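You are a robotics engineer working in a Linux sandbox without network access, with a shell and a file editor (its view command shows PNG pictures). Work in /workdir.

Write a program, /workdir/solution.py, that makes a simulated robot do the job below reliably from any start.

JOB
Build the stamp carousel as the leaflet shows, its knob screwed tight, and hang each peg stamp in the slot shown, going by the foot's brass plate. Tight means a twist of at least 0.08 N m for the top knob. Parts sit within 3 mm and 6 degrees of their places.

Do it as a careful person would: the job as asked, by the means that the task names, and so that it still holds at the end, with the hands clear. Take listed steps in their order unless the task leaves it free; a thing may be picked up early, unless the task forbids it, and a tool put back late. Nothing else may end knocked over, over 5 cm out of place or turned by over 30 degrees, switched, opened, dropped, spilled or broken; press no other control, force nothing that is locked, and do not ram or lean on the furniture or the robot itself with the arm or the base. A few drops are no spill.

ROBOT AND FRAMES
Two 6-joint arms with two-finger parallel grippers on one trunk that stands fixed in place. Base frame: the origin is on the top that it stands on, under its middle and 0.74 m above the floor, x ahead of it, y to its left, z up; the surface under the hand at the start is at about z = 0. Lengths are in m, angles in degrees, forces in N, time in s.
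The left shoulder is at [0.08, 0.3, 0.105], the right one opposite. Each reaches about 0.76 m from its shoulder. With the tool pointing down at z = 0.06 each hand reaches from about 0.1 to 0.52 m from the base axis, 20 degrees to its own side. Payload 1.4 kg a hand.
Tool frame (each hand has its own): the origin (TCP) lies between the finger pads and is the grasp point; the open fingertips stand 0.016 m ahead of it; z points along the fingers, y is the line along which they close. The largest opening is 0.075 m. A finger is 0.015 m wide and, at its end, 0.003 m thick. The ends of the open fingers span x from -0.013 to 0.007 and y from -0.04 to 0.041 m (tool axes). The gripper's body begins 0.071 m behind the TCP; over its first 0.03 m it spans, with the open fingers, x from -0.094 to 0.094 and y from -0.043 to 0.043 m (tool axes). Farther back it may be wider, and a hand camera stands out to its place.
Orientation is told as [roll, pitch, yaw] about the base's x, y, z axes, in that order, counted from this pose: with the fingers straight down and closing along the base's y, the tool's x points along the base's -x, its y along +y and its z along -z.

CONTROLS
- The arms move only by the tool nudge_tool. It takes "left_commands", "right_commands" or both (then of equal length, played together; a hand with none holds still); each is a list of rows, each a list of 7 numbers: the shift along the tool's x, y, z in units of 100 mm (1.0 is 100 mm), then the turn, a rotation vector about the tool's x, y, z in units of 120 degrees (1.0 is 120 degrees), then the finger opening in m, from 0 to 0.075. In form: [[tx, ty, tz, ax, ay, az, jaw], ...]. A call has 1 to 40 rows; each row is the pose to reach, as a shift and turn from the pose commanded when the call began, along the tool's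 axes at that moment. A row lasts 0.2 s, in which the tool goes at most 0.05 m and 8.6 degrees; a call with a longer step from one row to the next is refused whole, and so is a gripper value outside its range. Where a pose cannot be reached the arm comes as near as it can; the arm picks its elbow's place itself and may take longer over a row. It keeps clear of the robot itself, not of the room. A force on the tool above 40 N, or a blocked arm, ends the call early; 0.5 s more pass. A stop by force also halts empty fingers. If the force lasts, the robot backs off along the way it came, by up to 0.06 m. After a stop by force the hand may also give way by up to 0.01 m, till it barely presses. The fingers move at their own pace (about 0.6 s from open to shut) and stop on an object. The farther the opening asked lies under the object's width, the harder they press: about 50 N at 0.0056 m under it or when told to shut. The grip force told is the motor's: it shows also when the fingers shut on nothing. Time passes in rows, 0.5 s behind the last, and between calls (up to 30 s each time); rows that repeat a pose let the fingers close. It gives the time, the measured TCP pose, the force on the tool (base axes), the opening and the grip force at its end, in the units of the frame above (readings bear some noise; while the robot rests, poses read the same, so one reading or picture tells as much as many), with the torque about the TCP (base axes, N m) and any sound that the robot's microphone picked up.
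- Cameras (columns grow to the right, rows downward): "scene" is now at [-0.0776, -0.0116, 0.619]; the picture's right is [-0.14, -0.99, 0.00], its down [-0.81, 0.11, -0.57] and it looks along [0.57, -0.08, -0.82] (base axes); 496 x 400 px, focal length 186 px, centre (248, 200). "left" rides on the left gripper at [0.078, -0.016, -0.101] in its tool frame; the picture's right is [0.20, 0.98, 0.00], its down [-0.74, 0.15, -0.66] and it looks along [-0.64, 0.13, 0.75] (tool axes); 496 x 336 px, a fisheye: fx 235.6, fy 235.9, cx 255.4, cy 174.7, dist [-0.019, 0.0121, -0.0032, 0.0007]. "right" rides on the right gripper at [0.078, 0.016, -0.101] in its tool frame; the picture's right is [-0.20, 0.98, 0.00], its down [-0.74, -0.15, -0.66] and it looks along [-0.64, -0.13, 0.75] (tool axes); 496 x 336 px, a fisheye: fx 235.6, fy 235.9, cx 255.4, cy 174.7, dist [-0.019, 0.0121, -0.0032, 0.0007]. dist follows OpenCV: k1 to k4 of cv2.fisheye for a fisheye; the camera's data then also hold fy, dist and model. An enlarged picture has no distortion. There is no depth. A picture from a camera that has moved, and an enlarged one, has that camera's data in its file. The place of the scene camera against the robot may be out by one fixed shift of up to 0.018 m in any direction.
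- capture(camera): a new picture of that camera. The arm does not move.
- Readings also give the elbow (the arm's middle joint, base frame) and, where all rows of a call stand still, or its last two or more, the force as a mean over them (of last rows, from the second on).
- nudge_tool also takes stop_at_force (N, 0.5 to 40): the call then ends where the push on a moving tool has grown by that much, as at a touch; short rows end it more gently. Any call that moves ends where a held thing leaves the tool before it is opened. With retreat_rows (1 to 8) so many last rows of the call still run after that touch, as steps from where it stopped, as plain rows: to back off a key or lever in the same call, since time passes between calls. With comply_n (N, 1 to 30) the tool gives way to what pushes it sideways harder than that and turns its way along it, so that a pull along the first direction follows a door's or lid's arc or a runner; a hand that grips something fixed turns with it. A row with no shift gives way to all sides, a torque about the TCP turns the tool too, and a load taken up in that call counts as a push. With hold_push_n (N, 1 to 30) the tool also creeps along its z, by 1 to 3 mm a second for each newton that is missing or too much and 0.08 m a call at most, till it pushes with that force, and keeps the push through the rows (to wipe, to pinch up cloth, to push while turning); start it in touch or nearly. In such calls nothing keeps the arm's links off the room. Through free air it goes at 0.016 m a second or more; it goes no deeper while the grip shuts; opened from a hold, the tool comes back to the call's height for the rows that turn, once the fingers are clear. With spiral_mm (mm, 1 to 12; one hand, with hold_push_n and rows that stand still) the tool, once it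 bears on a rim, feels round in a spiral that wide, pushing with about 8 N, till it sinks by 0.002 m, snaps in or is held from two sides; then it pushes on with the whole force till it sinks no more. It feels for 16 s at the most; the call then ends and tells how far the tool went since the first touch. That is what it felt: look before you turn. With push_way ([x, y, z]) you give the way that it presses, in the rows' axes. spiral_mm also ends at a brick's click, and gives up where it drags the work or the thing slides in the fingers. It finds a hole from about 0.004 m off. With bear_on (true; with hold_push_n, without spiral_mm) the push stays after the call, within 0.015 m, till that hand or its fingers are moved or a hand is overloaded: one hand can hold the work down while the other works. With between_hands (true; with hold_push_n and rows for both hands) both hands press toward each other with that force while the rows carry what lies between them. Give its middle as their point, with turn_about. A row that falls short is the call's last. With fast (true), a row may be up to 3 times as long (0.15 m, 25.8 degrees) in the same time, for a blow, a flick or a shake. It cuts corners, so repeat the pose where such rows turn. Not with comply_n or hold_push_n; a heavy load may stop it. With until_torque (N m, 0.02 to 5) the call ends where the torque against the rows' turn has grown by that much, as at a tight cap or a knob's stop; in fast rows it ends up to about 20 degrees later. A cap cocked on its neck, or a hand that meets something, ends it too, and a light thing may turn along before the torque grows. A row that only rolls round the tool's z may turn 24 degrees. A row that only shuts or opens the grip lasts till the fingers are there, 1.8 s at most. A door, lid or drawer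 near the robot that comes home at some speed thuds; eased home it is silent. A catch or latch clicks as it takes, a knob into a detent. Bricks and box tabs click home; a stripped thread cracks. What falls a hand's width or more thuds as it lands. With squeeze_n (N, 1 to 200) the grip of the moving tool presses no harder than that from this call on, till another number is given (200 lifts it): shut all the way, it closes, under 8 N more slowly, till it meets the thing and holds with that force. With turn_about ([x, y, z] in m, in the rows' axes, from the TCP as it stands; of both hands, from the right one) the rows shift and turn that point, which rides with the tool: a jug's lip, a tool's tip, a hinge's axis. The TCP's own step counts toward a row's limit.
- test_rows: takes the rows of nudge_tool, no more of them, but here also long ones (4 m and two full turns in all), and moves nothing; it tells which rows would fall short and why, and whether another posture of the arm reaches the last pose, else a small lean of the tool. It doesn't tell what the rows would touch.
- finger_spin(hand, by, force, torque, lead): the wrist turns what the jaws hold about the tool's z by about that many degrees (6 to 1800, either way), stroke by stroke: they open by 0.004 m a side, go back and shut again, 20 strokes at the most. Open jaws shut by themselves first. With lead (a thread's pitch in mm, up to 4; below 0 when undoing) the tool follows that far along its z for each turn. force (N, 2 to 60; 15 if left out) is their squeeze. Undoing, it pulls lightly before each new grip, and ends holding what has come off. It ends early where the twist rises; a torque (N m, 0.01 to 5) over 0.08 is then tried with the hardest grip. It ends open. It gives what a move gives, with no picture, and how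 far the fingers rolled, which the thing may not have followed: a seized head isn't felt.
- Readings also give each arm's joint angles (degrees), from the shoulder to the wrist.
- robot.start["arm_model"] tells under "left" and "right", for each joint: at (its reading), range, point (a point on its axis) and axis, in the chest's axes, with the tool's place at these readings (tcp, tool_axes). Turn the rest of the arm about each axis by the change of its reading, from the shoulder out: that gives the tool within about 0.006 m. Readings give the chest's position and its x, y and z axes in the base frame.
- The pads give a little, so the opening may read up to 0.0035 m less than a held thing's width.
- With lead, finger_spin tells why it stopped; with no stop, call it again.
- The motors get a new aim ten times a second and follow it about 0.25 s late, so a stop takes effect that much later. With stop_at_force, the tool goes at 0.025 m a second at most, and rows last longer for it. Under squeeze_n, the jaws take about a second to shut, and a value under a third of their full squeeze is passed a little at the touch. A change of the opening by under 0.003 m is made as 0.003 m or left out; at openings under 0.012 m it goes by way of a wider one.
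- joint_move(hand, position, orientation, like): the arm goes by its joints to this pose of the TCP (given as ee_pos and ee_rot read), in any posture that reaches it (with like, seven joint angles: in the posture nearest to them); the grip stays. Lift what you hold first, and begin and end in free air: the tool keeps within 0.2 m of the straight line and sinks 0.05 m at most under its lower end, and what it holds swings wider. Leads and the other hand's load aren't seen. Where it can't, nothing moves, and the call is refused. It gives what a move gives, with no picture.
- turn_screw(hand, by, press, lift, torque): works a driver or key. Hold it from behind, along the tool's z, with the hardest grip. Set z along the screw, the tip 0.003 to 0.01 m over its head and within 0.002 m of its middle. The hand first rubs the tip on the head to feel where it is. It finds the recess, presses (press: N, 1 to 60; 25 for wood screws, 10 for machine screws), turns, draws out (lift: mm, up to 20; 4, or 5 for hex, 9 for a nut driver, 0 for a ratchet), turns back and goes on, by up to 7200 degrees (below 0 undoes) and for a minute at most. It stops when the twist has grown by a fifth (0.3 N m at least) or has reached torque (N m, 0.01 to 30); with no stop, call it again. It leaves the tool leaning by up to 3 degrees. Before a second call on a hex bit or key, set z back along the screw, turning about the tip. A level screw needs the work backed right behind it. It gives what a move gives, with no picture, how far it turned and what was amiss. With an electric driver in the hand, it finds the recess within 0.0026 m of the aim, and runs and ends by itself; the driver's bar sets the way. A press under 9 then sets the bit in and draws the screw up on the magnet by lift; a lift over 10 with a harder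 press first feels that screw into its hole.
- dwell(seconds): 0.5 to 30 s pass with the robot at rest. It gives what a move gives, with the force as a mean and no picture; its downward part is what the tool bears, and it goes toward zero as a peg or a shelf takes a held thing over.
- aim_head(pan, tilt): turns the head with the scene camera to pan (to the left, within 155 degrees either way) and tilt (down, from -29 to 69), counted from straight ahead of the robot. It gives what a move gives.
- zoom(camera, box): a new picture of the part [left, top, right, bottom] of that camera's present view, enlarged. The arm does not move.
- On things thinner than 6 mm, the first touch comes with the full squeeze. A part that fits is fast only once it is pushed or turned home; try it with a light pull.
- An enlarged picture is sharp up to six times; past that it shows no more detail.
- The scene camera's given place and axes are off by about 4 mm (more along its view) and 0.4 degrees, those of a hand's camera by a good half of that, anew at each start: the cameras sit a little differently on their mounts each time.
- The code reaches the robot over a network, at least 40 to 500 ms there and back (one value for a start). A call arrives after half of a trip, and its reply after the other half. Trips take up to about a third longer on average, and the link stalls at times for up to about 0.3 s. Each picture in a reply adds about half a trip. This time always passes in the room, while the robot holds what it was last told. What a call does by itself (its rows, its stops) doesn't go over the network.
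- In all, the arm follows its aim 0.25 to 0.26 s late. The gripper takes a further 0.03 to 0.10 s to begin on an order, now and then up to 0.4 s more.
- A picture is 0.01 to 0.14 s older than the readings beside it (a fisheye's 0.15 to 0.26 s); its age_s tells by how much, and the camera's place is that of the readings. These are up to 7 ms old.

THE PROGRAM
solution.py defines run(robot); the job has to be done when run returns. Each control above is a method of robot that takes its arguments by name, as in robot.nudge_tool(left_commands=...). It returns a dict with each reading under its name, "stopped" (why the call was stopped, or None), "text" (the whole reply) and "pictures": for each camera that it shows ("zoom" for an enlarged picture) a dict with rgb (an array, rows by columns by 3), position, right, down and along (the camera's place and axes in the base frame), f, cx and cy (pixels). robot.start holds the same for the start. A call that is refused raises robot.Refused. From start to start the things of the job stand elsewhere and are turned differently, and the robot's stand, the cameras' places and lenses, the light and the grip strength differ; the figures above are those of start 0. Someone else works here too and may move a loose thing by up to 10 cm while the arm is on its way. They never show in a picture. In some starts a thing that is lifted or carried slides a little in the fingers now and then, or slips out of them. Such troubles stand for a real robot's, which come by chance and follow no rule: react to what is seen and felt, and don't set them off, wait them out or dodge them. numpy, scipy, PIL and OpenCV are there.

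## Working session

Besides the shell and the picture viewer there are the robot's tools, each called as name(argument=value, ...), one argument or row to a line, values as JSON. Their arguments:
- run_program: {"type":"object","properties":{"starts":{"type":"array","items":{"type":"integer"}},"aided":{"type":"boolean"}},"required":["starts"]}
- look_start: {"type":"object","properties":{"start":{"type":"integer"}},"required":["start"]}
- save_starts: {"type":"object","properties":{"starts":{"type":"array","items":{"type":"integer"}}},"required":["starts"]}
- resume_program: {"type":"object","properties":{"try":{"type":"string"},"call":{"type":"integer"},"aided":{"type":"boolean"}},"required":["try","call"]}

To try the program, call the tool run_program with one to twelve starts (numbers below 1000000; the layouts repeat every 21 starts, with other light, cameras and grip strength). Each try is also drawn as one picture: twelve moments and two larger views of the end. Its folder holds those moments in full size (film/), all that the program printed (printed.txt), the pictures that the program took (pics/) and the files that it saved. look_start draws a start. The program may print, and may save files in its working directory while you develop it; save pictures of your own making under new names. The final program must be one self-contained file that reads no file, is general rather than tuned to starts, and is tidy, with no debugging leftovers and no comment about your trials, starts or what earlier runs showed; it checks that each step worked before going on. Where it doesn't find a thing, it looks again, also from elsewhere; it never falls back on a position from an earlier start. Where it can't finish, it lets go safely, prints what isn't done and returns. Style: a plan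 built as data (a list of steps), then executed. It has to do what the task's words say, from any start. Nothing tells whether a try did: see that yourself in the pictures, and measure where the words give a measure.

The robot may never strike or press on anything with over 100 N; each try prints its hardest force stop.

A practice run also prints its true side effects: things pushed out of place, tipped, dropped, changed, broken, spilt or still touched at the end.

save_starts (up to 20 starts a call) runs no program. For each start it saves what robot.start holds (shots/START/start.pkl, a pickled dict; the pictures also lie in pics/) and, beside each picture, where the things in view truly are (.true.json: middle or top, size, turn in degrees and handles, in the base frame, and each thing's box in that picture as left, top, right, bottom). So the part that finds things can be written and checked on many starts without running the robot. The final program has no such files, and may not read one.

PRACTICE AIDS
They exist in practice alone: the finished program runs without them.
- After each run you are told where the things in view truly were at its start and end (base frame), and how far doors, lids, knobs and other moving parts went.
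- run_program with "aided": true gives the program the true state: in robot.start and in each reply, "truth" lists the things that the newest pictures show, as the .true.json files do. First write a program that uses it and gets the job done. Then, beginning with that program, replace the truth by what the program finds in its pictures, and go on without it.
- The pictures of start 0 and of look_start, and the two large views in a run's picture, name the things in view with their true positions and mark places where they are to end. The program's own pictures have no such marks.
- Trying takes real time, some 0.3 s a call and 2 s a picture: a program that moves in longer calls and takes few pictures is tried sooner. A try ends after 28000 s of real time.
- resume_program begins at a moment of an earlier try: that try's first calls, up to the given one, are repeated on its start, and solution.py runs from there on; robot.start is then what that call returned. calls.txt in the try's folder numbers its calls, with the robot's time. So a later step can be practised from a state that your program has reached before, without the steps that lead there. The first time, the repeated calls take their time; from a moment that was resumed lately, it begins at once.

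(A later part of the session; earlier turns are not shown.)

```bash
cd /workdir && cat src/g_world.py src/f_arm.py
```

```text
# ---------------------------------------------------------------- what the robot believes

SCENE_DOUBT = [10 * MM] * 3 + [0.4 * DEG] * 3


class Trouble(Exception):
    """Something is not as the step expects it."""


def table_doubt(part, pose, shift, turn):
    return [shift, shift, 0, 0, 0, turn if part.keyed or abs(pose.axis[2]) < 0.5 else 0]


class Part:
    """A part rests on its parent: the table (None), another part, or the arm that holds it."""

    def __init__(self, name):
        self.name, self.shape = name, shape_of(name)
        self.kind = 'lstamp' if name in LARGE else 'sstamp' if name in SMALL else name.rstrip('12')
        self.parent, self.rest, self.pivot, self.last_place = None, None, 0.0, None
        self.middle = max(piece.points[:, 2].max() for piece in self.shape) / 2
        self.keyed = name in ('foot', 'lwheel', 'swheel')

    @property
    def known(self):
        return self.rest is not None and (not isinstance(self.parent, Part) or self.parent.known)

    @property
    def loose(self):
        return self.known and self.parent is None

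    @property
    def held(self):
        return self.known and isinstance(self.parent, Arm)

    @property
    def mounted(self):
        return self.rest is not None and isinstance(self.parent, Part)

    @property
    def slack(self):
        """How far a touch may move the part on its parent."""
        if self.parent is None:
            return self.doubt(*table_doubt(self, self.rest, 2, 2))
        if self.held:
            return self.doubt(3, 0.3, 3, 1.5, 7, 1.5)
        if self.parent.name == 'foot' and not self.keyed:
            return self.doubt(0.1, 0.1, 0.6, 0.1, 0.1, 0)
        return self.doubt(1, 1, 0.4, 1, 1, 2 * self.keyed)

    def doubt(self, *sigma):
        """The covariance of a shift (mm) and a turn (degrees) about the point at which the part is held or hangs."""
        mix = np.diag(np.repeat([MM, DEG], 3) * sigma)
        mix[:3, 3:] = skew(self.rest.axis * self.pivot) @ mix[3:, 3:]
        return mix @ mix.T


class Sighting:
    """A picture, made ready for fitting."""

    def __init__(self, camera, view, white):
        self.camera, self.view = camera, view
        self.image = cv2.GaussianBlur((view.rgb / white).astype(np.float32), (0, 0), 0.6)


def table_colour(view):
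    """The table's colour in a picture: the lighter of the untinted pixels where the table should be."""
    grid = np.stack(np.meshgrid(np.arange(0.12, 0.52, 0.004), np.arange(-0.3, 0.3, 0.004), [0.0]), -1).reshape(-1, 3)
    X = view.stated.inverse()(grid)
    uv = view.project(X)
    colours = sample(view.rgb.astype(np.float32), uv[view.shows(uv) & (X[:, 2] > 0)])
    tint = colours / colours.mean(1, keepdims=True).clip(1)
    colours = colours[np.linalg.norm(tint - np.median(tint, 0), axis=1) < 0.1]
    light = colours.mean(1)
    return np.median(colours[(light >= np.percentile(light, 45)) & (light <= np.percentile(light, 90))], 0)


class World:
    """The robot's controls and cameras, and one joint estimate of cameras, arms and parts."""

    def __init__(self, robot):
        self.robot, self.belief = robot, Belief()
        self.belief.reset('scene', SCENE_DOUBT)
        self.arms = {name: Arm(name, self.belief, robot.start) for name in ('left', 'right')}
        self.parts = {name: Part(name) for name in PART_NAMES}
        for name in PART_NAMES:
            self.belief.reset(name, np.zeros(6))
        self.foot = self.parts['foot']
        self.white, self.full_view, self.fence = {}, {}, fence_around([(0.5, 0.3), (0.5, -0.3)])

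    def call(self, control, **arguments):
        try:
            reply = getattr(self.robot, control)(**arguments)
        except self.robot.Refused as refusal:
            raise Trouble(f'{control} was refused: {refusal}') from None
        if 'left_ee_pos' in reply:
            for arm in self.arms.values():
                arm.read(reply)
        return reply

    # -- poses

    def frames(self, x):
        """Pose and slopes of the table (None), both tools and every known part."""
        frames = {None: (Pose(), np.zeros((6, len(x))))}
        frames.update({arm: arm.tool(x) for arm in self.arms.values()})
        for part in self.parts.values():
            if part.known:
                frames[part] = carried(frames[part.parent], part.rest, x, self.belief.at[part.name])
        return frames

    def pose(self, thing):
        return self.frames(self.belief.x)[thing][0]

    def local(self, part):
        """A part's pose on its parent."""
        return part.rest.nudged(self.belief.x[self.belief.at[part.name]])

    def put(self, part, parent, rest, sigma, pivot=0.0):
        """Notes that a part rests on a parent, within this shift (mm) and turn (degrees) about its pivot."""
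        part.parent, part.rest, part.pivot = parent, rest, pivot
        self.belief.reset(part.name, part.doubt(*sigma))

    def lay(self, part, pose, shift, turn):
        """Notes that a part rests on the table."""
        self.put(part, None, pose, table_doubt(part, pose, shift, turn), part.middle)

    def unsettle(self, part, *sigma):
        """Notes that a part may have moved on its parent by this shift (mm) and turn (degrees)."""
        self.belief.loosen(part.name, part.doubt(*sigma))

    def lose(self, part):
        """Notes that a part is not where it was thought to be."""
        part.last_place = self.pose(part).p
        self.forget(part)

    def forget(self, part):
        part.parent, part.rest = None, None

    @contextmanager
    def supposing(self):
        """Within it parts may be put elsewhere; afterwards all is as before."""
        x, P = self.belief.x.copy(), self.belief.P.copy()
        places = {part: (part.parent, part.rest, part.pivot) for part in self.parts.values()}
        try:
            yield
        finally:
            self.belief.x, self.belief.P = x, P
            for part, place in places.items():
                part.parent, part.rest, part.pivot = place

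    def unknown(self):
        return [part for part in self.parts.values() if part.rest is None]

    def camera(self, name, view, x):
        if name == 'scene':
            return carried((Pose(), np.zeros((6, len(x)))), view.stated, x, self.belief.at['scene'])
        arm = self.arms[name]
        return carried(arm.tool(x), Pose(arm.mount.p, arm.reading.R.T @ view.stated.R), x, self.belief.at[name + ' eye'])

    def bodies(self, camera, x):
        frames = self.frames(x)
        bodies = {part.name: (part.shape, *frames[part]) for part in self.parts.values() if part.known}
        for arm in self.arms.values():
            bodies.update(arm.bodies(frames[arm], own_camera=arm.name == camera))
        return bodies

    # -- pictures

    def sighting(self, camera, view):
        if camera not in self.white:
            self.white[camera] = table_colour(view)
        return Sighting(camera, view, self.white[camera])

    def capture(self, camera):
        self.full_view[camera] = View(self.call('capture', camera=camera)['pictures'][camera])
        return self.sighting(camera, self.full_view[camera])

    def zoom(self, camera, point, width):
        """An enlarged picture that shows about this width around a point."""
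        view = self.full_view[camera]
        if camera == 'scene':
            place = self.camera(camera, view, self.belief.x)[0]
        else:
            arm = self.arms[camera]
            place = arm.pose @ arm.mount.nudged(self.belief.x[self.belief.at[camera + ' eye']])
        X = place.inverse()(point)
        half = np.clip(width * view.f[0] / norm(X), 83, 300) / 2 * vec(1, view.height / view.width if camera == 'scene' else 1)
        centre = np.clip(view.project(X), half, vec(view.width, view.height) - half)
        reply = self.call('zoom', camera=camera, box=[float(v) for v in np.r_[centre - half, centre + half]])
        return self.sighting(camera, View(reply['pictures']['zoom']))

    def panorama(self):
        """The whole work area in six enlarged pictures of the scene camera, joined."""
        view = self.full_view['scene']
        size = vec(view.width, view.height) * view.f[0] / 1080
        corner = view.project(view.stated.inverse()(vec(0.29, 0, 0))) - size * [1.5, 1]
        tiles = [[self.call('zoom', camera='scene', box=[float(v) for v in np.r_[corner + size * [i, j], corner + size * [i + 1, j + 1]]])
                  ['pictures']['zoom'] for i in range(3)] for j in range(2)]
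        joined = np.vstack([np.hstack([tile['rgb'] for tile in row]) for row in tiles])
        return self.sighting('scene', View(dict(tiles[0][0], rgb=joined)))

    def fit(self, sighting, names, P=None, aligned=False):
        return fit_picture(self.belief.x, self.belief.P if P is None else P, sighting.view, sighting.image,
                           lambda x: self.camera(sighting.camera, sighting.view, x), lambda x: self.bodies(sighting.camera, x),
                           names, aligned)

    def fit_alone(self, sighting, part):
        """How well a part suits a picture if nothing else may move, and its best pose on its parent. Learns nothing."""
        at, alone = self.belief.at[part.name], np.zeros_like(self.belief.P)
        alone[at, at] = self.belief.P[at, at]
        x, _, tallies = self.fit(sighting, [part.name], alone)
        return tallies.get(part.name, Tally()), part.rest.nudged(x[at])

    def measure(self, sighting, names=None, aligned=False):
        """Learns from a picture. Returns {name: True or False} for the bodies that it confirms or refutes."""
        names = names or [part.name for part in self.parts.values() if part.known]
        x, P, tallies = self.fit(sighting, names, aligned=aligned)
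        poor = [name for name, tally in tallies.items() if tally.share < 0.6]
        if poor:
            good, nudged = [name for name in tallies if name not in poor], {}
            for name in poor:
                if name in self.parts and tallies[name].count > 10:
                    slack = {name: self.parts[name].slack}
                    tally = self.fit(sighting, good + [name], self.belief.loosened({**nudged, **slack}), aligned)[2].get(name, Tally())
                    if tally.share > max(0.7, tallies[name].share + 0.15) and tally.found > 10:
                        good, nudged, tallies[name] = good + [name], {**nudged, **slack}, tally
            x, P, _ = self.fit(sighting, [name for name in tallies if tallies[name].share > 0.5], self.belief.loosened(nudged), aligned)
        self.belief.x, self.belief.P = x, P
        self.tallies = tallies
        return {name: bool(tally.share > 0.5) for name, tally in tallies.items()
                if tally.share > 0.5 and tally.found > 5 or tally.share < 0.35 and tally.against > max(6, 0.45 * tally.count)}
# ---------------------------------------------------------------- the arms

DOWN = np.diag([-1.0, 1.0, -1.0])
WRIST_TO_TOOL = np.array([[0, 0, 1.0], [0, 1, 0], [-1, 0, 0]])
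JOINT_LOW, JOINT_HIGH = vec(-148, -88, 2, -88, 2, -118) * DEG, vec(173, 118, 175, 88, 178, 118) * DEG
UPPER_ARM, FOREARM, WRIST, TOOL = 0.264, vec(0.245, 0, 0.06), 0.074, vec(0.1664, 0, -0.044)
BACKLASH = 0.08 * DEG
PLAY = vec(0.55 * MM, 0.55 * MM, 0.55 * MM, 0.16 * DEG, 0.16 * DEG, 0.16 * DEG)
OPEN = 0.075


def tool_axes(yaw, tilt):
    """Fingers pointing down, leaning by `tilt` toward `yaw`, and closing level."""
    return rot_z(yaw) @ rot_y(-tilt) @ DOWN


def joint_margin(q):
    return -np.pi if q is None else float(min((q - JOINT_LOW).min(), (JOINT_HIGH - q).min()))


def spare_reach(q):
    """How much farther the arm could stretch."""
    return (UPPER_ARM + norm(FOREARM)) * (1 - np.cos((q[2] - np.arctan2(FOREARM[2], FOREARM[0])) / 2))


def carried(parent, rest, x=None, at=None):
    """Pose and slopes of a thing that sits at `rest` on a parent (pose, slopes), off by the unknowns x[at]."""
    pose = parent[0] @ (rest if at is None else rest.nudged(x[at]))
    slopes = parent[1].copy()
    slopes[:3] -= skew(pose.p - parent[0].p) @ slopes[3:]
    if at is not None:
        slopes[:3, at.start:at.start + 3] += parent[0].R
        slopes[3:, at.start + 3:at.stop] += parent[0].R
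    return pose, slopes


class Arm:
    """An arm's kinematics, its last readings, and how its true pose differs from them."""

    def __init__(self, name, belief, start):
        self.name, self.belief = name, belief
        self.side = 1 if name == 'left' else -1
        self.shoulder = vec(0.06, 0.3 * self.side, 0.105)
        belief.reset(name, [5 * MM, 5 * MM, 3 * MM] + list(vec(0.6, 0.8, 0.8, 1.8, 1.5, 3.0) * DEG))
        belief.reset(name + ' play', PLAY)
        belief.reset(name + ' eye', [2.2 * MM] * 3 + [0.25 * DEG] * 3)
        self.lag, self.base_angle = 0.0, 0.0
        self.read(start)
        self.command, self.droop, self.jaw = self.reading, np.zeros(6), OPEN
        self.target, self.way_back, self.mishaps, self.held_width = None, [], [], 0.0
        self.mount = self.reading.inverse() @ View(start['pictures'][name]).stated
        self.shapes = dict(palm=palm_shape(self.side), finger={s: finger_shape(s) for s in (1, -1)}, rim={s: rim_shape(s) for s in (1, -1)})

    def chain(self, q):
        """The tool's pose, and a point and the axis of each joint."""
        s = -self.side
        R = rot_z(s * q[0])
        points, axes = [self.shoulder, self.shoulder + 0.02 * R[:, 0]], [s * UP] + [R[:, 1]] * 3
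        for angle, link in ((q[1], UPPER_ARM * UP), (q[2] - np.pi / 2, FOREARM), (q[3], vec(WRIST, 0, 0))):
            R = R @ rot_y(angle)
            points.append(points[-1] + R @ link)
        axes.append(-s * R[:, 2])
        R = R @ rot_z(-s * (q[4] - np.pi / 2))
        axes.append(s * R[:, 0])
        R = R @ rot_x(s * q[5])
        return Pose(points[-1] + R @ TOOL, R @ WRIST_TO_TOOL), np.array(points + points[-1:]), np.array(axes)

    def solve(self, pose):
        """The joint angles of a tool pose, or None where it is too far."""
        s = -self.side
        M = pose.R @ WRIST_TO_TOOL.T
        wrist = pose.p - M @ TOOL - self.shoulder
        heading = azimuth(wrist)
        M = rot_z(-heading) @ M
        pitch = np.arctan2(-M[2, 0], M[0, 0])
        r, z = np.hypot(wrist[0], wrist[1]) - 0.02 - WRIST * np.cos(pitch), wrist[2] + WRIST * np.sin(pitch)
        a, b, d = UPPER_ARM, norm(FOREARM), np.hypot(r, z)
        if not 0.03 < d < a + b - 0.002:
            return None
        lean = np.arctan2(r, z) - np.arccos((a * a + d * d - b * b) / (2 * a * d))
        elbow = np.pi - np.arccos((a * a + b * b - d * d) / (2 * a * b)) + np.arctan2(FOREARM[2], FOREARM[0])
        return vec(s * heading, lean, elbow, pitch - lean - elbow + np.pi / 2,
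                   np.pi / 2 - s * np.arcsin(np.clip(M[1, 0], -1, 1)), s * np.arctan2(-M[1, 2], M[1, 1]))

    def read(self, reply):
        R = Rotation.from_euler('xyz', reply[self.name + '_ee_rot'], degrees=True).as_matrix() @ DOWN
        self.reading = Pose(reply[self.name + '_ee_pos'], R)
        self.joints = self.solve(self.reading)
        if self.joints is None:
            self.joints = np.delete(reply[self.name + '_joint angles'], 2) * DEG
        self.opening = reply[self.name + '_grip_width']
        self.pass_through(self.joints)

    def pass_through(self, q):
        """Follows the base joint's backlash."""
        if abs(q[0] - self.base_angle) > BACKLASH:
            self.lag = float(np.clip(self.lag - (q[0] - self.base_angle), -BACKLASH, BACKLASH))
            self.base_angle = q[0]

    def errors(self, x):
        own = x[self.belief.at[self.name]]
        return own[:3], own[3:] + vec(self.lag, 0, 0, 0, 0, 0), x[self.belief.at[self.name + ' play']]

    def tool(self, x):
        """The tool's true pose and its slopes."""
        shift, offsets, play = self.errors(x)
        pose, points, axes = self.chain(self.joints + offsets)
        slopes, first = np.zeros((6, len(x))), self.belief.at[self.name].start
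        slopes[:3, first:first + 3] = np.eye(3)
        slopes[:, first + 3:first + 9] = np.c_[np.cross(axes, pose.p - points), axes].T
        slopes[:, self.belief.at[self.name + ' play']] = np.eye(6)
        return pose.shifted(shift).nudged(play), slopes

    @property
    def pose(self):
        return self.tool(self.belief.x)[0]

    @property
    def aim(self):
        """The reading at which the arm should come to rest under its present command."""
        return self.command.nudged(self.droop)

    def joints_for(self, pose):
        """The joint readings at which the tool truly has this pose, or None."""
        shift, offsets, play = self.errors(self.belief.x)
        q = self.solve(pose.nudged(-play).shifted(-shift))
        return None if q is None else q - offsets

    def pose_at(self, q):
        shift, offsets, play = self.errors(self.belief.x)
        return self.chain(q + offsets)[0].shifted(shift).nudged(play)

    def bodies(self, tool, own_camera):
        """The hand as a camera sees it."""
        bodies = {f'{self.name} palm': (self.shapes['palm'][:1 if own_camera else None], *tool)}
        for s in (1, -1):
            finger = carried(tool, Pose([0, s * self.opening / 2, 0]))
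            bodies[f'{self.name} finger {s}'] = (self.shapes['finger'][s], *finger)
            if own_camera:
                bodies[f'rim {s}'] = (self.shapes['rim'][s], *finger)
        return bodies
```

```bash
cd /workdir && cat src/i_space.py src/j_grips.py
```

```text
# ---------------------------------------------------------------- room to move

def finger_points():
    z, back, thick = np.array(FINGER_SECTIONS[::-1], float).T
    points = []
    for depth in (16, 12, 8, 3, -3, -10, -18, -27, -36, -45, -54, -62):
        rear = np.interp(depth, z, back)
        for x in np.linspace(rear, 7, int(np.clip((7 - rear) / 5, 3, 9))):
            points += [[x, 0, depth, 0], [x, np.interp(depth, z, thick), depth, 0]]
    return np.array(points) * MM


def palm_balls(side):
    balls = [[x, y, -68, 6] for x in np.linspace(-88, 1, 10) for y in np.linspace(-37, 37, 8)]
    balls += [[x, y, -82, 13] for x in np.linspace(-81, -6, 5) for y in (-30, 0, 30)]
    balls += [[-44, 0, z, 32] for z in (-110, -140, -170)] + [[-84, 0, -102, 19]]
    balls += [[-16 + 88 * t, -16 * side * t, -123 + 7 * t, 8] for t in np.linspace(0, 1, 9)] + [[88, -18 * side, -112, 20]]
    return np.array(balls) * MM


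def cylinders_of(part):
    """Upright cylinders around the part's pieces: height of the middle, radius, half height."""
    rows = []
    for piece in part.shape:
        if piece.kind != 'mark':
            top = piece.points[:, 2].max()
            bottom = piece.points[:, 2].min() - piece.thickness
            rows.append([(top + bottom) / 2, np.hypot(*piece.points[:, :2].T).max(), (top - bottom) / 2])
    return np.array(rows)


def skin_points(part):
    """Points on the part's surface, as balls of no size."""
    rings = [circle(radius, middle + up * half, int(12 + radius / 0.002)) for middle, radius, half in cylinders_of(part) for up in (-1, 0, 1)]
    return np.pad(np.vstack(rings), ((0, 0), (0, 1)))


FLIGHT_FLOOR, SPINDLE_TOP = 62 * MM, DIM['foot']['z3'] * MM
FINGER_POINTS = finger_points()
PALM_BALLS = {side: palm_balls(side) for side in (1, -1)}
# The robot's mast, and the columns and base plates of its arms: middle, axis, radius, half height.
FIXTURES = [[0, 0, 0.35, 0, 0, 1, 0.065, 0.35]] + [row for y in (0.3, -0.3) for row in ([0.06, y, 0.04, 0, 0, 1, 0.055, 0.04], [0.06, y, 0.005, 0, 1, 0, 0.058, 0.124])]


def placed(balls, pose):
    return np.c_[pose(balls[:, :3]), balls[:, 3]]


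def hand_balls(arm, opening, load=None):
    """Balls (x, y, z, radius) in the tool's frame for a hand and its load (part, pose in the hand)."""
    finger = FINGER_POINTS + [0, opening / 2, 0, 0]
    balls = [finger, finger * [1, -1, 1, 1], PALM_BALLS[arm.side]]
    if load:
        balls.append(placed(skin_points(load[0]), load[1]))
    return np.vstack(balls)


def elbow_room(arm, q, balls):
    """How far a hand stays out of the zones round its own upper arm and the other shoulder, which the robot does not enter."""
    tool, joints, _ = arm.chain(q)
    points, way = tool(balls[:, :3]), unit(joints[2] - joints[1])
    along = ((points - joints[1]) @ way).clip(0, UPPER_ARM)
    own = np.linalg.norm(points - joints[1] - along[:, None] * way, axis=1) - np.interp(along, (0, 0.04), (0.048, 0.04))
    other = np.linalg.norm(points - vec(0.08, -0.3 * arm.side, 0.105), axis=1) - 0.055
    return min((np.minimum(own, other) - balls[:, 3]).min(), 0.03)


class Space:
    """The things that a hand has to keep clear of: the robot's fixed parts, the job's parts, and further `balls`."""

    def __init__(self, world, without=(), balls=()):
        frames, rows, self.owners = world.frames(world.belief.x), list(FIXTURES), [None] * (1 + len(FIXTURES))
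        for part in world.parts.values():
            if part.known and part not in without and not part.held:
                pose = frames[part][0]
                rows += [[*pose(middle * UP), *pose.axis, radius, half] for middle, radius, half in cylinders_of(part)]
                self.owners += [part] * len(cylinders_of(part))
        self.rows, self.fence = np.array(rows + [[*ball[:3], *UP, ball[3], ball[3]] for ball in balls]), world.fence
        self.floor = FLIGHT_FLOOR if world.foot.known else SPINDLE_TOP + 0.025

    def gaps(self, pose, balls):
        """The distance of the balls from the table and from each other thing, up to 3 cm."""
        points, radii = pose(balls[:, :3]), balls[:, 3:]
        size = np.hypot(self.rows[:, 6], self.rows[:, 7])[:, None] + 0.03
        near = np.all((self.rows[:, :3] + size > (points - radii).min(0)) & (self.rows[:, :3] - size < (points + radii).max(0)), 1)
        middle, axis, (radius, half) = self.rows[near, :3], self.rows[near, 3:6], self.rows[near, 6:].T
        along = points @ axis.T - np.sum(middle * axis, 1)
        square_distance = np.sum(points ** 2, 1)[:, None] - 2 * points @ middle.T + np.sum(middle ** 2, 1)
        side, end = np.sqrt(np.maximum(square_distance - along ** 2, 0)) - radius, np.abs(along) - half
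        distance = np.minimum(np.maximum(side, end), 0) + np.hypot(np.maximum(side, 0), np.maximum(end, 0))
        gaps = np.full(len(self.rows), 0.03)
        gaps[near] = (distance - radii).min(0)
        return np.minimum(np.r_[(points[:, 2:] - radii).min(), gaps], 0.03)

    def room(self, arm, pose, balls):
        """The gaps of an arm's hand, followed by that to the robot's own arms."""
        return np.r_[self.gaps(pose, balls), elbow_room(arm, arm.joints_for(pose), balls)]

    def screening(self, eye, point):
        """How much stands in the line of sight: 0 for nothing, 1 or more for each thing that blocks it."""
        sight = np.pad(np.linspace(eye, point, 30), ((0, 0), (0, 1)))
        return float(np.sum(np.maximum(0, 1 - self.gaps(Pose(), sight)[1:] / 0.012)))

    def outreach(self, pose, balls):
        """How far low parts of the hand stand out of the area where the parts were laid out."""
        points = pose(balls[:, :3])
        beyond = (points[:, :2] @ self.fence[:, :2].T + self.fence[:, 2]).max(1) + balls[:, 3]
        return float((beyond - 0.3 * (points[:, 2] - balls[:, 3])).max())


def fence_around(points):
    """The sides (normal, offset) of the smallest box along the base's axes that holds these places."""
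    low, high = np.min(points, 0), np.max(points, 0)
    return np.array([[1, 0, -high[0]], [0, 1, -high[1]], [-1, 0, 0.0], [0, -1, low[1]]])


def line(a, b, step=0.012):
    """Poses from a to b, without a."""
    twist = a.twist_to(b)
    count = int(np.ceil(max(norm(twist[:3]) / step, norm(twist[3:]) / (5 * DEG), 1)))
    return [a.nudged(twist * (k + 1) / count) for k in range(count)]


def swing(arm, a, b):
    """Tool poses on the way between two sets of joint angles, without the first."""
    count = int(np.ceil(max(np.abs(b - a).max() / (4 * DEG), norm(arm.pose_at(a).p - arm.pose_at(b).p) / 0.012, 1)))
    return [arm.pose_at(a + (b - a) * (k + 1) / count) for k in range(count)]


def raised(arm, pose, height):
    """Joint angles for this pose lifted to a height, drawn away from the nearer shoulder, and leaning out as far as that takes."""
    rise, away = max(0, height - pose.p[2]), (pose.p - arm.shoulder * [1, arm.side * np.sign(pose.p[1]), 1]) * [1, 1, 0]
    top = pose.p + rise * UP + np.clip(0.17 - norm(away), 0, 2 * rise) * unit(away)
    across = np.cross(unit((top - arm.shoulder) * [1, 1, 0]), UP)
    for lean in np.arange(0, 61, 4) * DEG:
        q = arm.joints_for(Pose(top, rot(across * lean) @ pose.R))
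        if joint_margin(q) > (3 * DEG if rise else 0):
            return q
    return None


def route(space, arm, start, goal, balls):
    """The lowest way from one pose to another that keeps well clear of everything, or None."""
    first, last = arm.joints_for(start), arm.joints_for(goal)
    if first is None or joint_margin(last) < 0:
        return None
    ends = [(pose.p, space.room(arm, pose, balls)) for pose in (start, goal)]
    best, best_slack, tops = None, -0.008, [first, last]
    lowest = min(max(pose.p[2], pose.p[2] + space.floor - (pose(balls[:, :3])[:, 2] - balls[:, 3]).min()) for pose in (start, goal))
    for height in np.arange(lowest, max(0.3, lowest, start.p[2], goal.p[2]) + 0.01, 0.015):
        tops = [top if q is None else q for top, q in zip(tops, (raised(arm, start, height), raised(arm, goal, height)))]
        corners = [first, *tops, last]
        legs = [swing(arm, a, b) for a, b in zip(corners, corners[1:]) if norm(a - b) > 1e-4]
        slack = 0.0
        for pose in (pose for leg in legs for pose in leg):
            wanted = np.min([gaps - 0.002 + 0.1 * norm(pose.p - p) for p, gaps in ends], 0).clip(None, 0.016)
            gaps = space.room(arm, pose, balls)
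            slack = min(slack, (gaps - wanted).min() if np.all(gaps > wanted.clip(None, 0.004)) else -1)
            if slack < best_slack:
                break
        if slack == 0:
            return legs
        if slack > best_slack:
            best, best_slack = legs, slack
    return best
# ---------------------------------------------------------------- choosing how to hold a part

FINGER_END, PAD, HOVER, STROKE = vec(2, 0, 16) * MM, vec(1, 0, 11) * MM, 40 * MM, 100 * DEG
SPINS = np.arange(36) * 10 * DEG
# For each kind of part: its width where it is held, and how far above its underside the fingers end.
HOLD = dict(collar=(26, 1.0), sleeve=(20.6, 23), lwheel=(23.6, 6), swheel=(23.6, 6), knob=(26.2, 9), lstamp=(19.8, 35.5), sstamp=(17.2, 30))
# For a part that lies on its side: its width and the distance from its underside at the places where it can be held.
HOLD_ACROSS = dict(collar=[(26, 1)], sleeve=[(20.6, 7), (20.6, 28)], knob=[(25.8, 7), (25.8, 15)],
                   lstamp=[(27.8, 7), (19.8, 41)], sstamp=[(20, 5), (17.2, 35)])


class Grip:
    """One arm's way to hold a part; `on_part` is the tool's pose in the part's frame."""

    def __init__(self, arm, part, on_part, width):
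        self.arm, self.part, self.on_part = arm, part, on_part
        self.height, self.pivot, self.tilt = on_part(FINGER_END)[2], on_part(PAD)[2], angle_between(on_part.axis, -UP)
        self.width, self.wide, self.ajar = width, width + 0.015, width + 0.009
        self.from_above, self.by_ends = self.tilt < 46 * DEG, abs(on_part.R[2, 1]) > 0.7
        self.hover = max(HOVER, FLIGHT_FLOOR - (self.height if self.from_above else 0.005))

    def tool(self, pose, spin):
        """The tool's pose for the part at `pose`, turned by `spin` about the part's axis."""
        return pose @ Pose(R=rot_z(spin)) @ self.on_part

    def spin_on(self, pose):
        """The spin that the hand now has on the part at `pose`."""
        return rotvec(self.tool(pose, 0).R.T @ self.arm.pose.R) @ self.on_part.R[2]

    def arc(self, pose, first, last):
        """Tool poses from one spin to another, the short way round."""
        return [self.tool(pose, first + wrap(last - first) * share) for share in np.linspace(0, 1, 21)[1:]]


def grip_from_above(arm, part, tilt):
    width, height = vec(*HOLD[part.kind]) * MM
    height += max(5 * MM * np.sin(tilt), -9 * MM * np.sin(tilt))
    return Grip(arm, part, Pose(height * UP, tool_axes(0, tilt)) @ Pose(-FINGER_END), width)


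def grips_on_table(arm, part, pose, tilts):
    """The grips on a part as it stands or lies. A lying one can be held across or by its two ends."""
    if abs(pose.axis[2]) > 0.5:
        grips = [grip_from_above(arm, part, tilt * DEG) for tilt in tilts]
        return grips if upright(pose) else [Grip(arm, part, on_its_head(part) @ grip.on_part, grip.width) for grip in grips]
    holds = [(width * MM, along * MM, 0) for width, along in HOLD_ACROSS[part.kind]] + [(2 * part.middle, part.middle, np.pi / 2)]
    return [Grip(arm, part, pose.inverse() @ Pose(pose(along * UP), tool_axes(yaw + way, tilt * DEG)) @ Pose(-PAD), width)
            for width, along, way in holds for yaw in azimuth(pose.axis) + vec(0, np.pi) for tilt in (-24, -15, -4, 8, 20, 32, 42)]


def spins_on_table(pose):
    return SPINS if abs(pose.axis[2]) > 0.5 else SPINS[:1]


def unease(arm, checks):
    """The cost of a move [(space, tool pose, balls)]: nearness to things, limits, and poses that went wrong."""
    margin, strain, reach, gaps, palm = np.pi, 0.0, 0.0, {}, PALM_BALLS[arm.side]
    for _, pose, _ in checks:
        q = arm.joints_for(pose)
        margin = min(margin, joint_margin(q))
        if margin < 2.5 * DEG or spare_reach(q) < 12 * MM or (pose(palm[:, :3])[:, 2] - palm[:, 3]).min() < 10 * MM:
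            return np.inf
        stretch = max(0, 0.06 - spare_reach(q))
        strain = max(strain, ((q[4] - np.pi / 2) / (50 * DEG)) ** 2 + (q[5] / (100 * DEG)) ** 2 + (stretch / 0.015) ** 2)
    for space, pose, balls in checks:
        gaps[space] = np.minimum(gaps.get(space, 1.0), space.room(arm, pose, balls)[1:])
        if gaps[space].min() < 0.8 * MM:
            return np.inf
        reach = max(reach, space.outreach(pose, balls))
    crowding = sum(np.sum((np.maximum(0, 12 - gap / MM) / 3.5) ** 2) for gap in gaps.values())
    repeats = sum(5 * np.exp(-(norm(twist[3:]) / (25 * DEG)) ** 2 - (norm(twist[:2]) / 0.05) ** 2) for twist in map(pose.twist_to, arm.mishaps))
    return crowding + repeats + (max(0, 12 - margin / DEG) / 4) ** 2 + (max(0, reach / MM - 15) / 10) ** 2 + 0.5 * strain


class Pick:
    """A way to take a part: the grip, its spin about the part, and a sideways shift before the lift.

    `cost` is that of the whole move, `crowding` that of the taking alone.
    """

    def __init__(self, cost, crowding, grip, spin, way_out):
        self.cost, self.crowding, self.grip, self.spin, self.way_out = cost, crowding, grip, spin, way_out


def way_out(world, part, space):
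    """A sideways shift after which the part can be lifted straight up."""
    pose, skin = world.pose(part), skin_points(part)
    away = unit((pose.p - world.pose(world.foot).p) * [1, 1, 0])
    shifts = [0 * UP] + [length * rot_z(angle * DEG) @ away for length in (0.008, 0.016, 0.028) for angle in (0, 40, -40)]
    room = [min(space.gaps(pose.shifted(shift + up * UP), skin)[1:].min() for up in (0.003, 0.02, HOVER, 0.06)) for shift in shifts]
    return shifts[int(np.argmax(np.minimum(room, 0.005)))]


def choose_pick(world, part, seat, arms):
    """The easiest way to take the part from the table so that it can go to its seat, or None."""
    space, pose, best = Space(world, [part]), world.pose(part), Pick(1e3, 0, None, 0, 0 * UP)
    out, spins = way_out(world, part, space), spins_on_table(pose)
    for arm in arms:
        for grip in grips_on_table(arm, part, pose, seat.tilts):
            spread, shut = hand_balls(arm, grip.wide), hand_balls(arm, grip.width)
            tools = [grip.tool(pose, spin) for spin in spins]
            picks = np.array([unease(arm, [(space, tool.shifted(up * UP), spread) for up in (0, 0.012, 0.025, grip.hover)]
                                     + [(space, tool.shifted(out + up * UP), shut) for up in ((0.003, HOVER) if out.any() else ())])
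                              for tool in tools])
            price = seat.price(grip) if picks.min() < best.cost else np.inf
            if picks.min() + price < best.cost:
                screening = vec(*(space.screening(tool(arm.mount.p) + 0.016 * UP, pose(grip.pivot * UP)) for tool in tools))
                costs = (picks + 2 * screening)[:, None] + [seat.cost(grip, spin) for spin in seat.spins] + price
                if part.keyed:
                    costs[np.abs(wrap(spins[:, None] - seat.spins, np.pi / 2)) > DEG] = np.inf
                if costs.min() < best.cost:
                    k = costs.min(1).argmin()
                    best = Pick(costs.min(), picks[k], grip, spins[k], out)
    return best if best.grip else None


def choose_turn(seat, grips):
    """The easiest of these grips and its turn at the seat, or None."""
    options = [(seat.price(grip) + seat.cost(grip, turn), grip, turn) for grip in grips for turn in seat.spins[::9 if grip.part.keyed else 1]]
    cost, grip, turn = min(options, key=lambda option: option[0])
    return (grip, turn) if cost < np.inf else None


class Seat:
    """A place for a part: `home` on its `parent`. It tells what a grip costs there, at each of its `spins`."""
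    spins, best_tilt = SPINS, 22

    def blockers(self):
        return []

    def price(self, grip):
        """The hand's camera sees best from low down, with the fingers leaning away from it."""
        return ((grip.tilt / DEG - self.best_tilt) / 14) ** 2 + 4 * (grip.on_part.R[2, 0] > 0)


class SpindleSeat(Seat):
    """A place on the spindle, at a height above the table."""
    tilts, best_tilt = (28, 34, 22, 38, 16), 26

    def __init__(self, world, part, height):
        self.parent, self.height, self.home = world.foot, height, Pose(height * UP)
        self.space, self.foot = Space(world, [part]), world.pose(world.foot)
        self.over = self.foot.shifted((SPINDLE_TOP + 0.016) * UP)

    def lowest(self, grip):
        """How far down the hand can take the part before the spindle's top meets the gripper."""
        return max(self.height + 1 * MM, SPINDLE_TOP + 7 * MM - grip.height - 78 * MM / np.cos(min(grip.tilt, 45 * DEG)))

    def price(self, grip):
        return super().price(grip) + ((self.lowest(grip) - self.height) / 0.025) ** 2

    def cost(self, grip, spin):
        balls = hand_balls(grip.arm, grip.ajar)
        return unease(grip.arm, [(self.space, grip.tool(pose, spin), balls) for pose in (self.foot.shifted(self.lowest(grip) * UP), self.over)])


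class StudSeat(SpindleSeat):
    """The threaded stud on the spindle's top. A spin is that at which a stroke of the knob begins."""
    tilts = (26, 30, 34, 22)

    def cost(self, grip, spin):
        balls, seated = hand_balls(grip.arm, grip.wide), self.foot @ self.home
        way = [(seated, spin - STROKE), (seated, spin - STROKE / 2), (seated, spin), (self.over, spin)]
        return unease(grip.arm, [(self.space, grip.tool(*place), balls) for place in way])


class SlotSeat(Seat):
    """A wheel's slot. Its frame is that of a stamp hanging there, with x pointing out of the slot."""
    tilts = (22, 30, 14, 6, 36, -4, -14, -24)

    def __init__(self, world, part, wheel, number):
        slots, first, radius = SLOTS[wheel]
        size, angle = DIM[part.kind], first + number * 2 * np.pi / slots
        self.parent, self.neck = world.parts[wheel], size['z3'] * MM
        self.home = Pose(radius * level(angle) + (DIM[wheel]['t'] * MM - self.neck) * UP, rot_z(angle))
        self.rim = DIM[wheel]['R'] * MM - radius
        self.entry = self.rim + (size['R'] + 4) * MM
        self.wheel, self.skin, self.space = world.pose(self.parent), skin_points(part), Space(world, [part])
        self.axes, self.over = self.wheel.R @ self.home.R, self.wheel @ self.at(0, HOVER)

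    def at(self, out, up):
        return self.home @ Pose([out, 0, up])

    def blockers(self):
        """The loose parts that stand in the stamp's way into the slot."""
        gaps = np.min([self.space.gaps(self.wheel @ self.at(self.entry * share, 5 * MM), self.skin) for share in (0, 0.5, 1)], 0)
        return [owner for owner, gap in zip(self.space.owners, gaps) if gap < 4 * MM and owner and owner.loose and owner.name != 'foot']

    def cost(self, grip, spin):
        """Beside the ease of the move, the camera should look along the slot, and not through the spindle."""
        shut, ajar = hand_balls(grip.arm, grip.width), hand_balls(grip.arm, grip.ajar)
        way = [(0, 0.0025, ajar), (0, 0.015, ajar), (0, HOVER, ajar), (self.entry / 2, 0.005, shut), (self.entry, 0.005, shut), (self.entry, HOVER, shut)]
        tool = grip.tool(Pose(), spin)
        eye = tool(grip.arm.mount.p)
        view = 3 * tool.R[0, 1] ** 2 + 4 * (eye[0] < 0) * np.exp(-(eye[1] / eye[0] * norm(self.home.p[:2]) / 0.014) ** 2)
        return view + unease(grip.arm, [(self.space, grip.tool(self.wheel @ self.at(out, up), spin), balls) for out, up, balls in way])


class TableSeat(Seat):
    """A free place on the table."""
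    tilts = (22, 30, 14, 6, 36, -4, -14, -24)

    def __init__(self, space, home):
        self.parent, self.space, self.home, self.spins = None, space, home, spins_on_table(home)

    def price(self, grip):
        return super().price(grip) if upright(self.home) else 4.0 * grip.by_ends

    def cost(self, grip, spin):
        balls = hand_balls(grip.arm, grip.wide)
        return unease(grip.arm, [(self.space, grip.tool(self.home.shifted(up * UP), spin), balls) for up in (0, 0.02, grip.hover)])


class OtherHand(Seat):
    """The other hand, which takes a toppled part by its upper end on the way to a `seat`."""
    spins, tilts = SPINS[:1], (22, 30, 14)

    def __init__(self, world, part, seat):
        self.world, self.part, self.space = world, part, Space(world, [part])
        grips = [grip_from_above(arm, part, tilt * DEG) for arm in world.arms.values() for tilt in seat.tilts[:3]]
        self.takers = [(min([seat.cost(grip, spin) for spin in seat.spins] + [30]) + seat.price(grip), grip) for grip in grips]

    def meetings(self, held):
        """The ways (cost, grip, spin) in which the other hand gets past the one that has the part."""
        giver = placed(np.vstack([hand_balls(held.arm, opening) for opening in (held.width, held.ajar)]), held.on_part)
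        for cost, grip in self.takers:
            balls = np.vstack([hand_balls(grip.arm, opening) for opening in (grip.width, grip.wide)])
            for spin in SPINS[::3] if grip.arm is not held.arm else ():
                gap = np.inf
                for back in (0, 0.015, HOVER):
                    if gap > 5 * MM:
                        taker = placed(balls, grip.tool(Pose(back * UP), spin))
                        gap = min(gap, (cdist(taker[:, :3], giver[:, :3]) - taker[:, 3:] - giver[:, 3]).min())
                if gap > 5 * MM:
                    yield cost + (max(0, 18 - gap / MM) / 3) ** 2, grip, spin

    def price(self, grip):
        return min((meeting[0] for meeting in self.meetings(grip)), default=np.inf)

    def cost(self, grip, spin):
        return 0.0

    def choose(self, held):
        """Tries places in the air at random. Gives the part's pose, and the other hand's grip and spin, or None."""
        meetings, giver, best, least = sorted(self.meetings(held), key=lambda meeting: meeting[0])[:30], held.arm, None, np.inf
        foot, chance = self.world.pose(self.world.foot).p, np.random.default_rng(0)
        for k in range(12000 * bool(meetings)):
            cost, grip, spin = meetings[k % len(meetings)]
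            point = chance.uniform((0.16, -0.16, 0.12), (0.38, 0.16, 0.27))
            yaw, tilt, roll = chance.uniform((-70, 10, -100), (70, 110, 100)) * DEG
            taker = Pose(point, tool_axes(azimuth(point - grip.arm.shoulder) + yaw, tilt) @ rot_z(roll))
            pose = taker @ grip.tool(Pose(), spin).inverse()
            tool = held.tool(pose, 0)
            cost += (point[2] / 0.12) ** 2 + 4 * np.exp(-(norm((point - foot)[:2]) / 0.11) ** 2)
            apart = giver.side * (tool(-0.2 * UP) - taker(-0.2 * UP))[1]
            if cost < least and apart > 0.12 and joint_margin(giver.solve(tool)) > 8 * DEG and joint_margin(grip.arm.solve(taker)) > 8 * DEG:
                for hand, poses in ((held, [tool]), (grip, [taker, taker.shifted(HOVER * pose.axis)])):
                    balls = hand_balls(hand.arm, hand.wide) + [0, 0, 0, 0.012]
                    cost += unease(hand.arm, [(self.space, place, balls) for place in poses])
                    cost += 20 * (min(self.space.gaps(place, balls)[0] for place in poses) < 0.025)
                if cost < least:
                    best, least = (pose, grip, spin), cost
        return best


def spare_places(world, part, arm, count=3):
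    """Roomy places on the table, away from the carousel and within easy reach of the arm, the best first."""
    space, foot = Space(world, [part]), world.pose(world.foot).p
    places = np.stack(np.meshgrid(np.arange(0.14, 0.49, 0.01), np.arange(-0.28, 0.29, 0.01), [0.0]), -1).reshape(-1, 3)
    room = (np.linalg.norm(places[:, None, :2] - space.rows[:, :2], axis=2) - space.rows[:, 6]).min(1)
    room = np.minimum(room, np.linalg.norm(places - foot, axis=1) - 0.135) - cylinders_of(part)[:, 1].max()
    stretch = np.abs(np.linalg.norm((places - arm.shoulder)[:, :2], axis=1) - 0.3)
    score = np.where(room > 0.012, np.minimum(room, 0.055) - 0.5 * np.maximum(stretch - 0.06, 0), -np.inf)
    for _ in range(count):
        if score.max() > -np.inf:
            best = places[score.argmax()]
            score[np.linalg.norm(places - best, axis=1) < 0.05] = -np.inf
            yield best
```

```bash
cd /workdir && cat src/k_moves.py src/l_look.py
```

```text
# ---------------------------------------------------------------- moving

SETTLED = np.repeat([1.5 * MM, 0.6 * DEG], 3)


def row(command, aim, jaw):
    twist = command.twist_to(aim)
    return [float(v) for v in (*(twist[:3] @ command.R / 0.1), *(twist[3:] @ command.R / (120 * DEG)), jaw)]


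def parking(arm):
    return Pose([0.22, 0.36 * arm.side, 0.25], tool_axes(10 * DEG * arm.side, 35 * DEG))


class Mover:
    """Moves the arms by their true poses."""

    def __init__(self, world):
        self.world, self.arms = world, list(world.arms.values())

    def load(self, arm):
        return next((part for part in self.world.parts.values() if part.held and part.parent is arm), None)

    def other(self, arm):
        return self.arms[arm is self.arms[0]]

    def bulk(self, arm, opening=0):
        """Balls for a hand as it is now, with its load, or opened farther."""
        part = self.load(arm)
        return hand_balls(arm, max(arm.opening, opening), part and (part, self.world.local(part)))

    def play(self, arm, aims, **options):
        """Plays aims, poses as the robot should come to read them, as rows. Returns why it was stopped, if it was."""
        before, commands = arm.reading, [aim.nudged(-arm.droop) for aim in aims]
        rows = [row(arm.command, command, arm.jaw) for command in commands]
        reply = self.world.call('nudge_tool', **{arm.name + '_commands': rows}, **options)
        stopped = reply['stopped'] or ('the arm fell short of a pose' if 'out of reach' in reply['text'] else None)
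        arm.command = arm.reading.nudged(-arm.droop) if stopped else commands[-1]
        gone = before.twist_to(arm.reading)
        self.world.belief.fade(arm.name + ' play', 0.95 * np.exp(-norm(gone[:3]) / 0.1 - norm(gone[3:]) / (30 * DEG)), PLAY)
        part = self.load(arm)
        if part and stopped:
            self.world.call('dwell', seconds=1.0)
        if part and arm.opening < arm.held_width - 5 * MM:
            self.world.lose(part)
            arm.way_back = [arm.pose.shifted(HOVER * UP)]
            raise Trouble(f'{part.name} has slipped out of the fingers')
        return stopped

    def aims_along(self, arm, legs, pace):
        """Aims that take the tool along legs (lists of true poses), pausing after each. `pace` is a row's length."""
        aims, q, lag, turn_pace = [arm.aim], arm.joints, arm.lag, 7.5 * DEG * min(1, pace / 0.012)
        for leg in legs:
            joints = [arm.joints_for(pose) for pose in leg]
            if min(joint_margin(angles) for angles in joints) < -0.5 * DEG:
                raise Trouble('a pose is out of reach')
            if abs(joints[-1][0] - q[0]) > 0.04 * DEG:
                lag = -np.sign(joints[-1][0] - q[0]) * BACKLASH
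            poses = aims[-1:] + [arm.chain(angles + vec(arm.lag - lag, 0, 0, 0, 0, 0))[0] for angles in joints]
            steps = [a.twist_to(b) for a, b in zip(poses, poses[1:])]
            total = np.r_[0, np.cumsum([max(norm(step[:3]) / pace, norm(step[3:]) / turn_pace, 1e-6) for step in steps])]
            for at in np.linspace(0, total[-1], int(np.ceil(total[-1])) + 1)[1:]:
                k = min(np.searchsorted(total, at), len(steps)) - 1
                aims.append(poses[k].nudged(steps[k] * (at - total[k]) / (total[k + 1] - total[k])))
            aims.append(aims[-1])
            q = joints[-1]
        return aims[1:] + aims[-1:]

    def follow(self, arm, legs, pace=0.03, free=False):
        """Takes the tool along legs and learns how far it rests from its command; in `free` air a large miss counts in full."""
        aims = self.aims_along(arm, legs, pace)
        for first in range(0, len(aims), 40):
            stopped = self.play(arm, aims[first:first + 40])
            if stopped:
                raise Trouble(stopped)
        miss = arm.aim.twist_to(arm.reading)
        arm.droop += 0.45 * miss.clip(-SETTLED, SETTLED) + free * (miss - miss.clip(-1.5 * SETTLED, 1.5 * SETTLED))

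    def glide(self, arm, *goals, pace=0.012):
        """Straight moves from goal to goal. Returns how far the tool stays behind the last."""
        stops = [arm.pose, *goals]
        way = unit(stops[-1].p - stops[-2].p)
        self.follow(arm, [line(a, b) for a, b in zip(stops, stops[1:])], pace)
        return way @ (goals[-1].p - arm.pose.p)

    def settle(self, arm, goal, within, axes=np.eye(3)):
        """Corrects the tool till it is within these distances of the goal along these axes."""
        for _ in range(3):
            miss = arm.pose.twist_to(goal)
            if np.all(np.abs(miss[:3] @ axes) < within) and norm(miss[3:]) < 1.2 * DEG:
                break
            self.glide(arm, goal, pace=0.006)

    def set_jaw(self, arm, opening, **options):
        arm.jaw = opening
        self.play(arm, [arm.aim] * 3, **options)

    def travel(self, arm, goal, opening=None):
        """Goes to a pose by a way that is clear of all things."""
        balls, arm.target = self.bulk(arm, opening or 0), goal
        space = Space(self.world, balls=placed(self.bulk(self.other(arm)), self.other(arm).pose))
        legs = route(space, arm, arm.pose, goal, balls)
        if legs is None:
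            halves = [route(space, arm, start, end, balls) for start, end in ((arm.pose, parking(arm)), (parking(arm), goal))]
            if None in halves:
                raise Trouble('there is no clear way')
            legs = halves[0] + halves[1]
        arm.jaw, arm.way_back = opening or arm.jaw, []
        if legs:
            self.follow(arm, legs, free=True)

    def back_out(self, arm):
        """Leaves a tight place by the way that was noted for it, first letting go of what is not to be carried."""
        if arm.jaw == 0 and not self.load(arm):
            self.set_jaw(arm, min(arm.opening + 0.01, OPEN))
        way, arm.way_back = arm.way_back, []
        joints = [raised(arm, pose.shifted(-1 * MM * UP), pose.p[2]) for pose in way]
        way = [arm.pose_at(q) for q in joints if q is not None]
        if way:
            self.glide(arm, *way, pace=0.008)

    def park(self, arm):
        if norm(arm.pose.p - parking(arm).p) > 0.02:
            self.travel(arm, parking(arm))

    def park_both(self):
        for arm in sorted(self.arms, key=lambda arm: abs(arm.pose.p[1])):
            self.park(arm)
# ---------------------------------------------------------------- looking

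# Places from which the left hand's camera overlooks the table: x, y, z, yaw, tilt. The right hand's are mirrored.
LOOKOUTS = ((0.24, 0.22, 0.19, -45, 18), (0.39, 0.18, 0.19, -80, 29), (0.36, 0.09, 0.21, 10, 26), (0.23, 0.02, 0.19, -10, 22), (0.21, 0.12, 0.18, -85, 18))


class Looker(Mover):
    """Keeps track of where the parts are. `steady` holds those that were missed, but then found where they had been."""

    def __init__(self, world):
        super().__init__(world)
        self.steady = set()

    def seek(self, sighting, area=WORK_AREA):
        """Looks in a picture for the parts whose place is not known."""
        world, missing = self.world, self.world.unknown()
        if missing:
            Finder(world, sighting, area).find(missing)
        self.steady |= {part for part in missing if part.known and part.last_place is not None and norm(world.pose(part).p - part.last_place) < 4 * MM}

    def review(self, sighting):
        """Learns from a picture and seeks the loose parts that have left their places. Returns those."""
        world = self.world
        seen = world.measure(sighting)
        built = [seen.get(part.name) for part in world.parts.values() if part.mounted or part is world.foot]
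        seen['foot'] = any(built) or False not in built
        gone = [part for part in world.parts.values() if part.loose and seen.get(part.name) is False and part not in self.steady]
        for part in gone:
            world.lose(part)
        if gone:
            self.seek(sighting)
        return [part for part in gone if part not in self.steady]

    def look(self, arm):
        """A look round before the hand goes in among the parts."""
        moved = self.review(self.world.capture(arm.name))
        if moved:
            raise Trouble(' and '.join(part.name for part in moved) + ' not found in its place')

    def hover(self, arm, tool, opening):
        """Brings one open hand to a pose, with the other out of the way unless it holds something out, and looks round."""
        if not self.load(self.other(arm)):
            self.park(self.other(arm))
        self.travel(arm, tool, opening)
        self.look(arm)

    def peer(self, arm, part, point, width=0.085):
        """A close look at a point. Tells whether the part is where it is thought to be: True, False, or None for unclear."""
        return self.world.measure(self.world.zoom(arm.name, point, width)).get(part.name)

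    def lookouts(self, arm):
        """Takes the hand from lookout to lookout, and gives its camera's picture at each."""
        for x, y, z, yaw, tilt in LOOKOUTS:
            pose = Pose([x, y * arm.side, z], tool_axes(yaw * arm.side * DEG, tilt * DEG))
            if Space(self.world).gaps(pose, hand_balls(arm, OPEN)).min() > 15 * MM and joint_margin(arm.joints_for(pose)) > DEG:
                self.travel(arm, pose, OPEN)
                yield self.world.capture(arm.name)

    def get_ready(self):
        """Finds the parts, and learns where the cameras and hands truly are."""
        world = self.world
        world.call('aim_head', pan=0, tilt=55)
        self.park_both()
        world.capture('scene')
        self.seek(world.panorama())
        for part in world.parts.values():
            if part.known:
                world.lay(part, world.pose(part), 2.5, 1.5)
        world.belief.reset('scene', SCENE_DOUBT, world.belief.x[world.belief.at['scene']])
        for arm in self.arms:
            for sighting in self.lookouts(arm):
                world.measure(sighting, ['rim 1', 'rim -1'])
                world.measure(sighting)
                self.seek(sighting)
            self.park(arm)
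        self.survey()
        if not world.foot.known:
            raise Trouble('the foot is not found')
        world.fence = fence_around([world.pose(part).p[:2] for part in world.parts.values() if part.known])

    def survey(self):
        """Looks over the table from the head, and from the hands as long as a part is missing."""
        self.park_both()
        sighting = self.world.panorama()
        self.review(sighting)
        self.seek(sighting)
        for arm in self.arms:
            if self.world.unknown() and not self.load(arm):
                for sighting in self.lookouts(arm):
                    self.world.measure(sighting)
                    self.seek(sighting)
                    if not self.world.unknown():
                        break
                self.park(arm)

    def viewpoint(self, part):
        """An arm and a pose from which its camera has a close and free sight of a part on the table."""
        space, middle, options = Space(self.world, [part]), self.world.pose(part)(part.middle * UP), []
        for arm, yaw, back in product(self.arms, SPINS[::2], (0, 0.04, 0.08)):
            tool = Pose(middle + 0.075 * UP - back * level(yaw), tool_axes(yaw, 22 * DEG))
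            cost = unease(arm, [(space, tool, hand_balls(arm, OPEN))]) + 6 * space.screening(tool(arm.mount.p), middle)
            options.append((cost + back / 0.02, arm, tool))
        cost, arm, tool = min(options, key=lambda option: option[0])
        if cost == np.inf:
            raise Trouble(f'{part.name} is out of reach')
        return arm, tool

    def examine(self, part):
        """Looks closely at a part on the table where its pose is open to doubt."""
        world, (arm, tool) = self.world, self.viewpoint(part)
        self.hover(arm, tool, OPEN)
        if part.name == 'lwheel':
            return self.square_hole(arm, part)
        middle = world.pose(part)(part.middle * UP)
        sighting = world.zoom(arm.name, middle, 0.13)
        world.lose(part)
        self.seek(sighting, middle[:2, None] + vec(-0.045, 0.045))
        if not part.known:
            raise Trouble(f'{part.name} is not under the hand')

    def square_hole(self, arm, wheel):
        """Looks which way the wheel's square hole is turned; eight slots leave that open by 45 degrees."""
        world, top = self.world, DIM[wheel.name]['h'] * MM
        sighting = world.zoom(arm.name, world.pose(wheel)(top * UP), 0.05)
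        world.measure(sighting)
        camera = world.camera(arm.name, sighting.view, world.belief.x)[0]
        ring = np.array([circle(radius * MM, top, 64) for radius in (4.7, 5.0, 5.3)])
        light = sample(sighting.image, sighting.view.project((camera.inverse() @ world.pose(wheel))(ring))).mean((0, 2))
        if light @ np.cos(4 * np.arange(64) * 2 * np.pi / 64) < 0:
            wheel.rest = wheel.rest @ Pose(R=rot_z(np.pi / 4))
```

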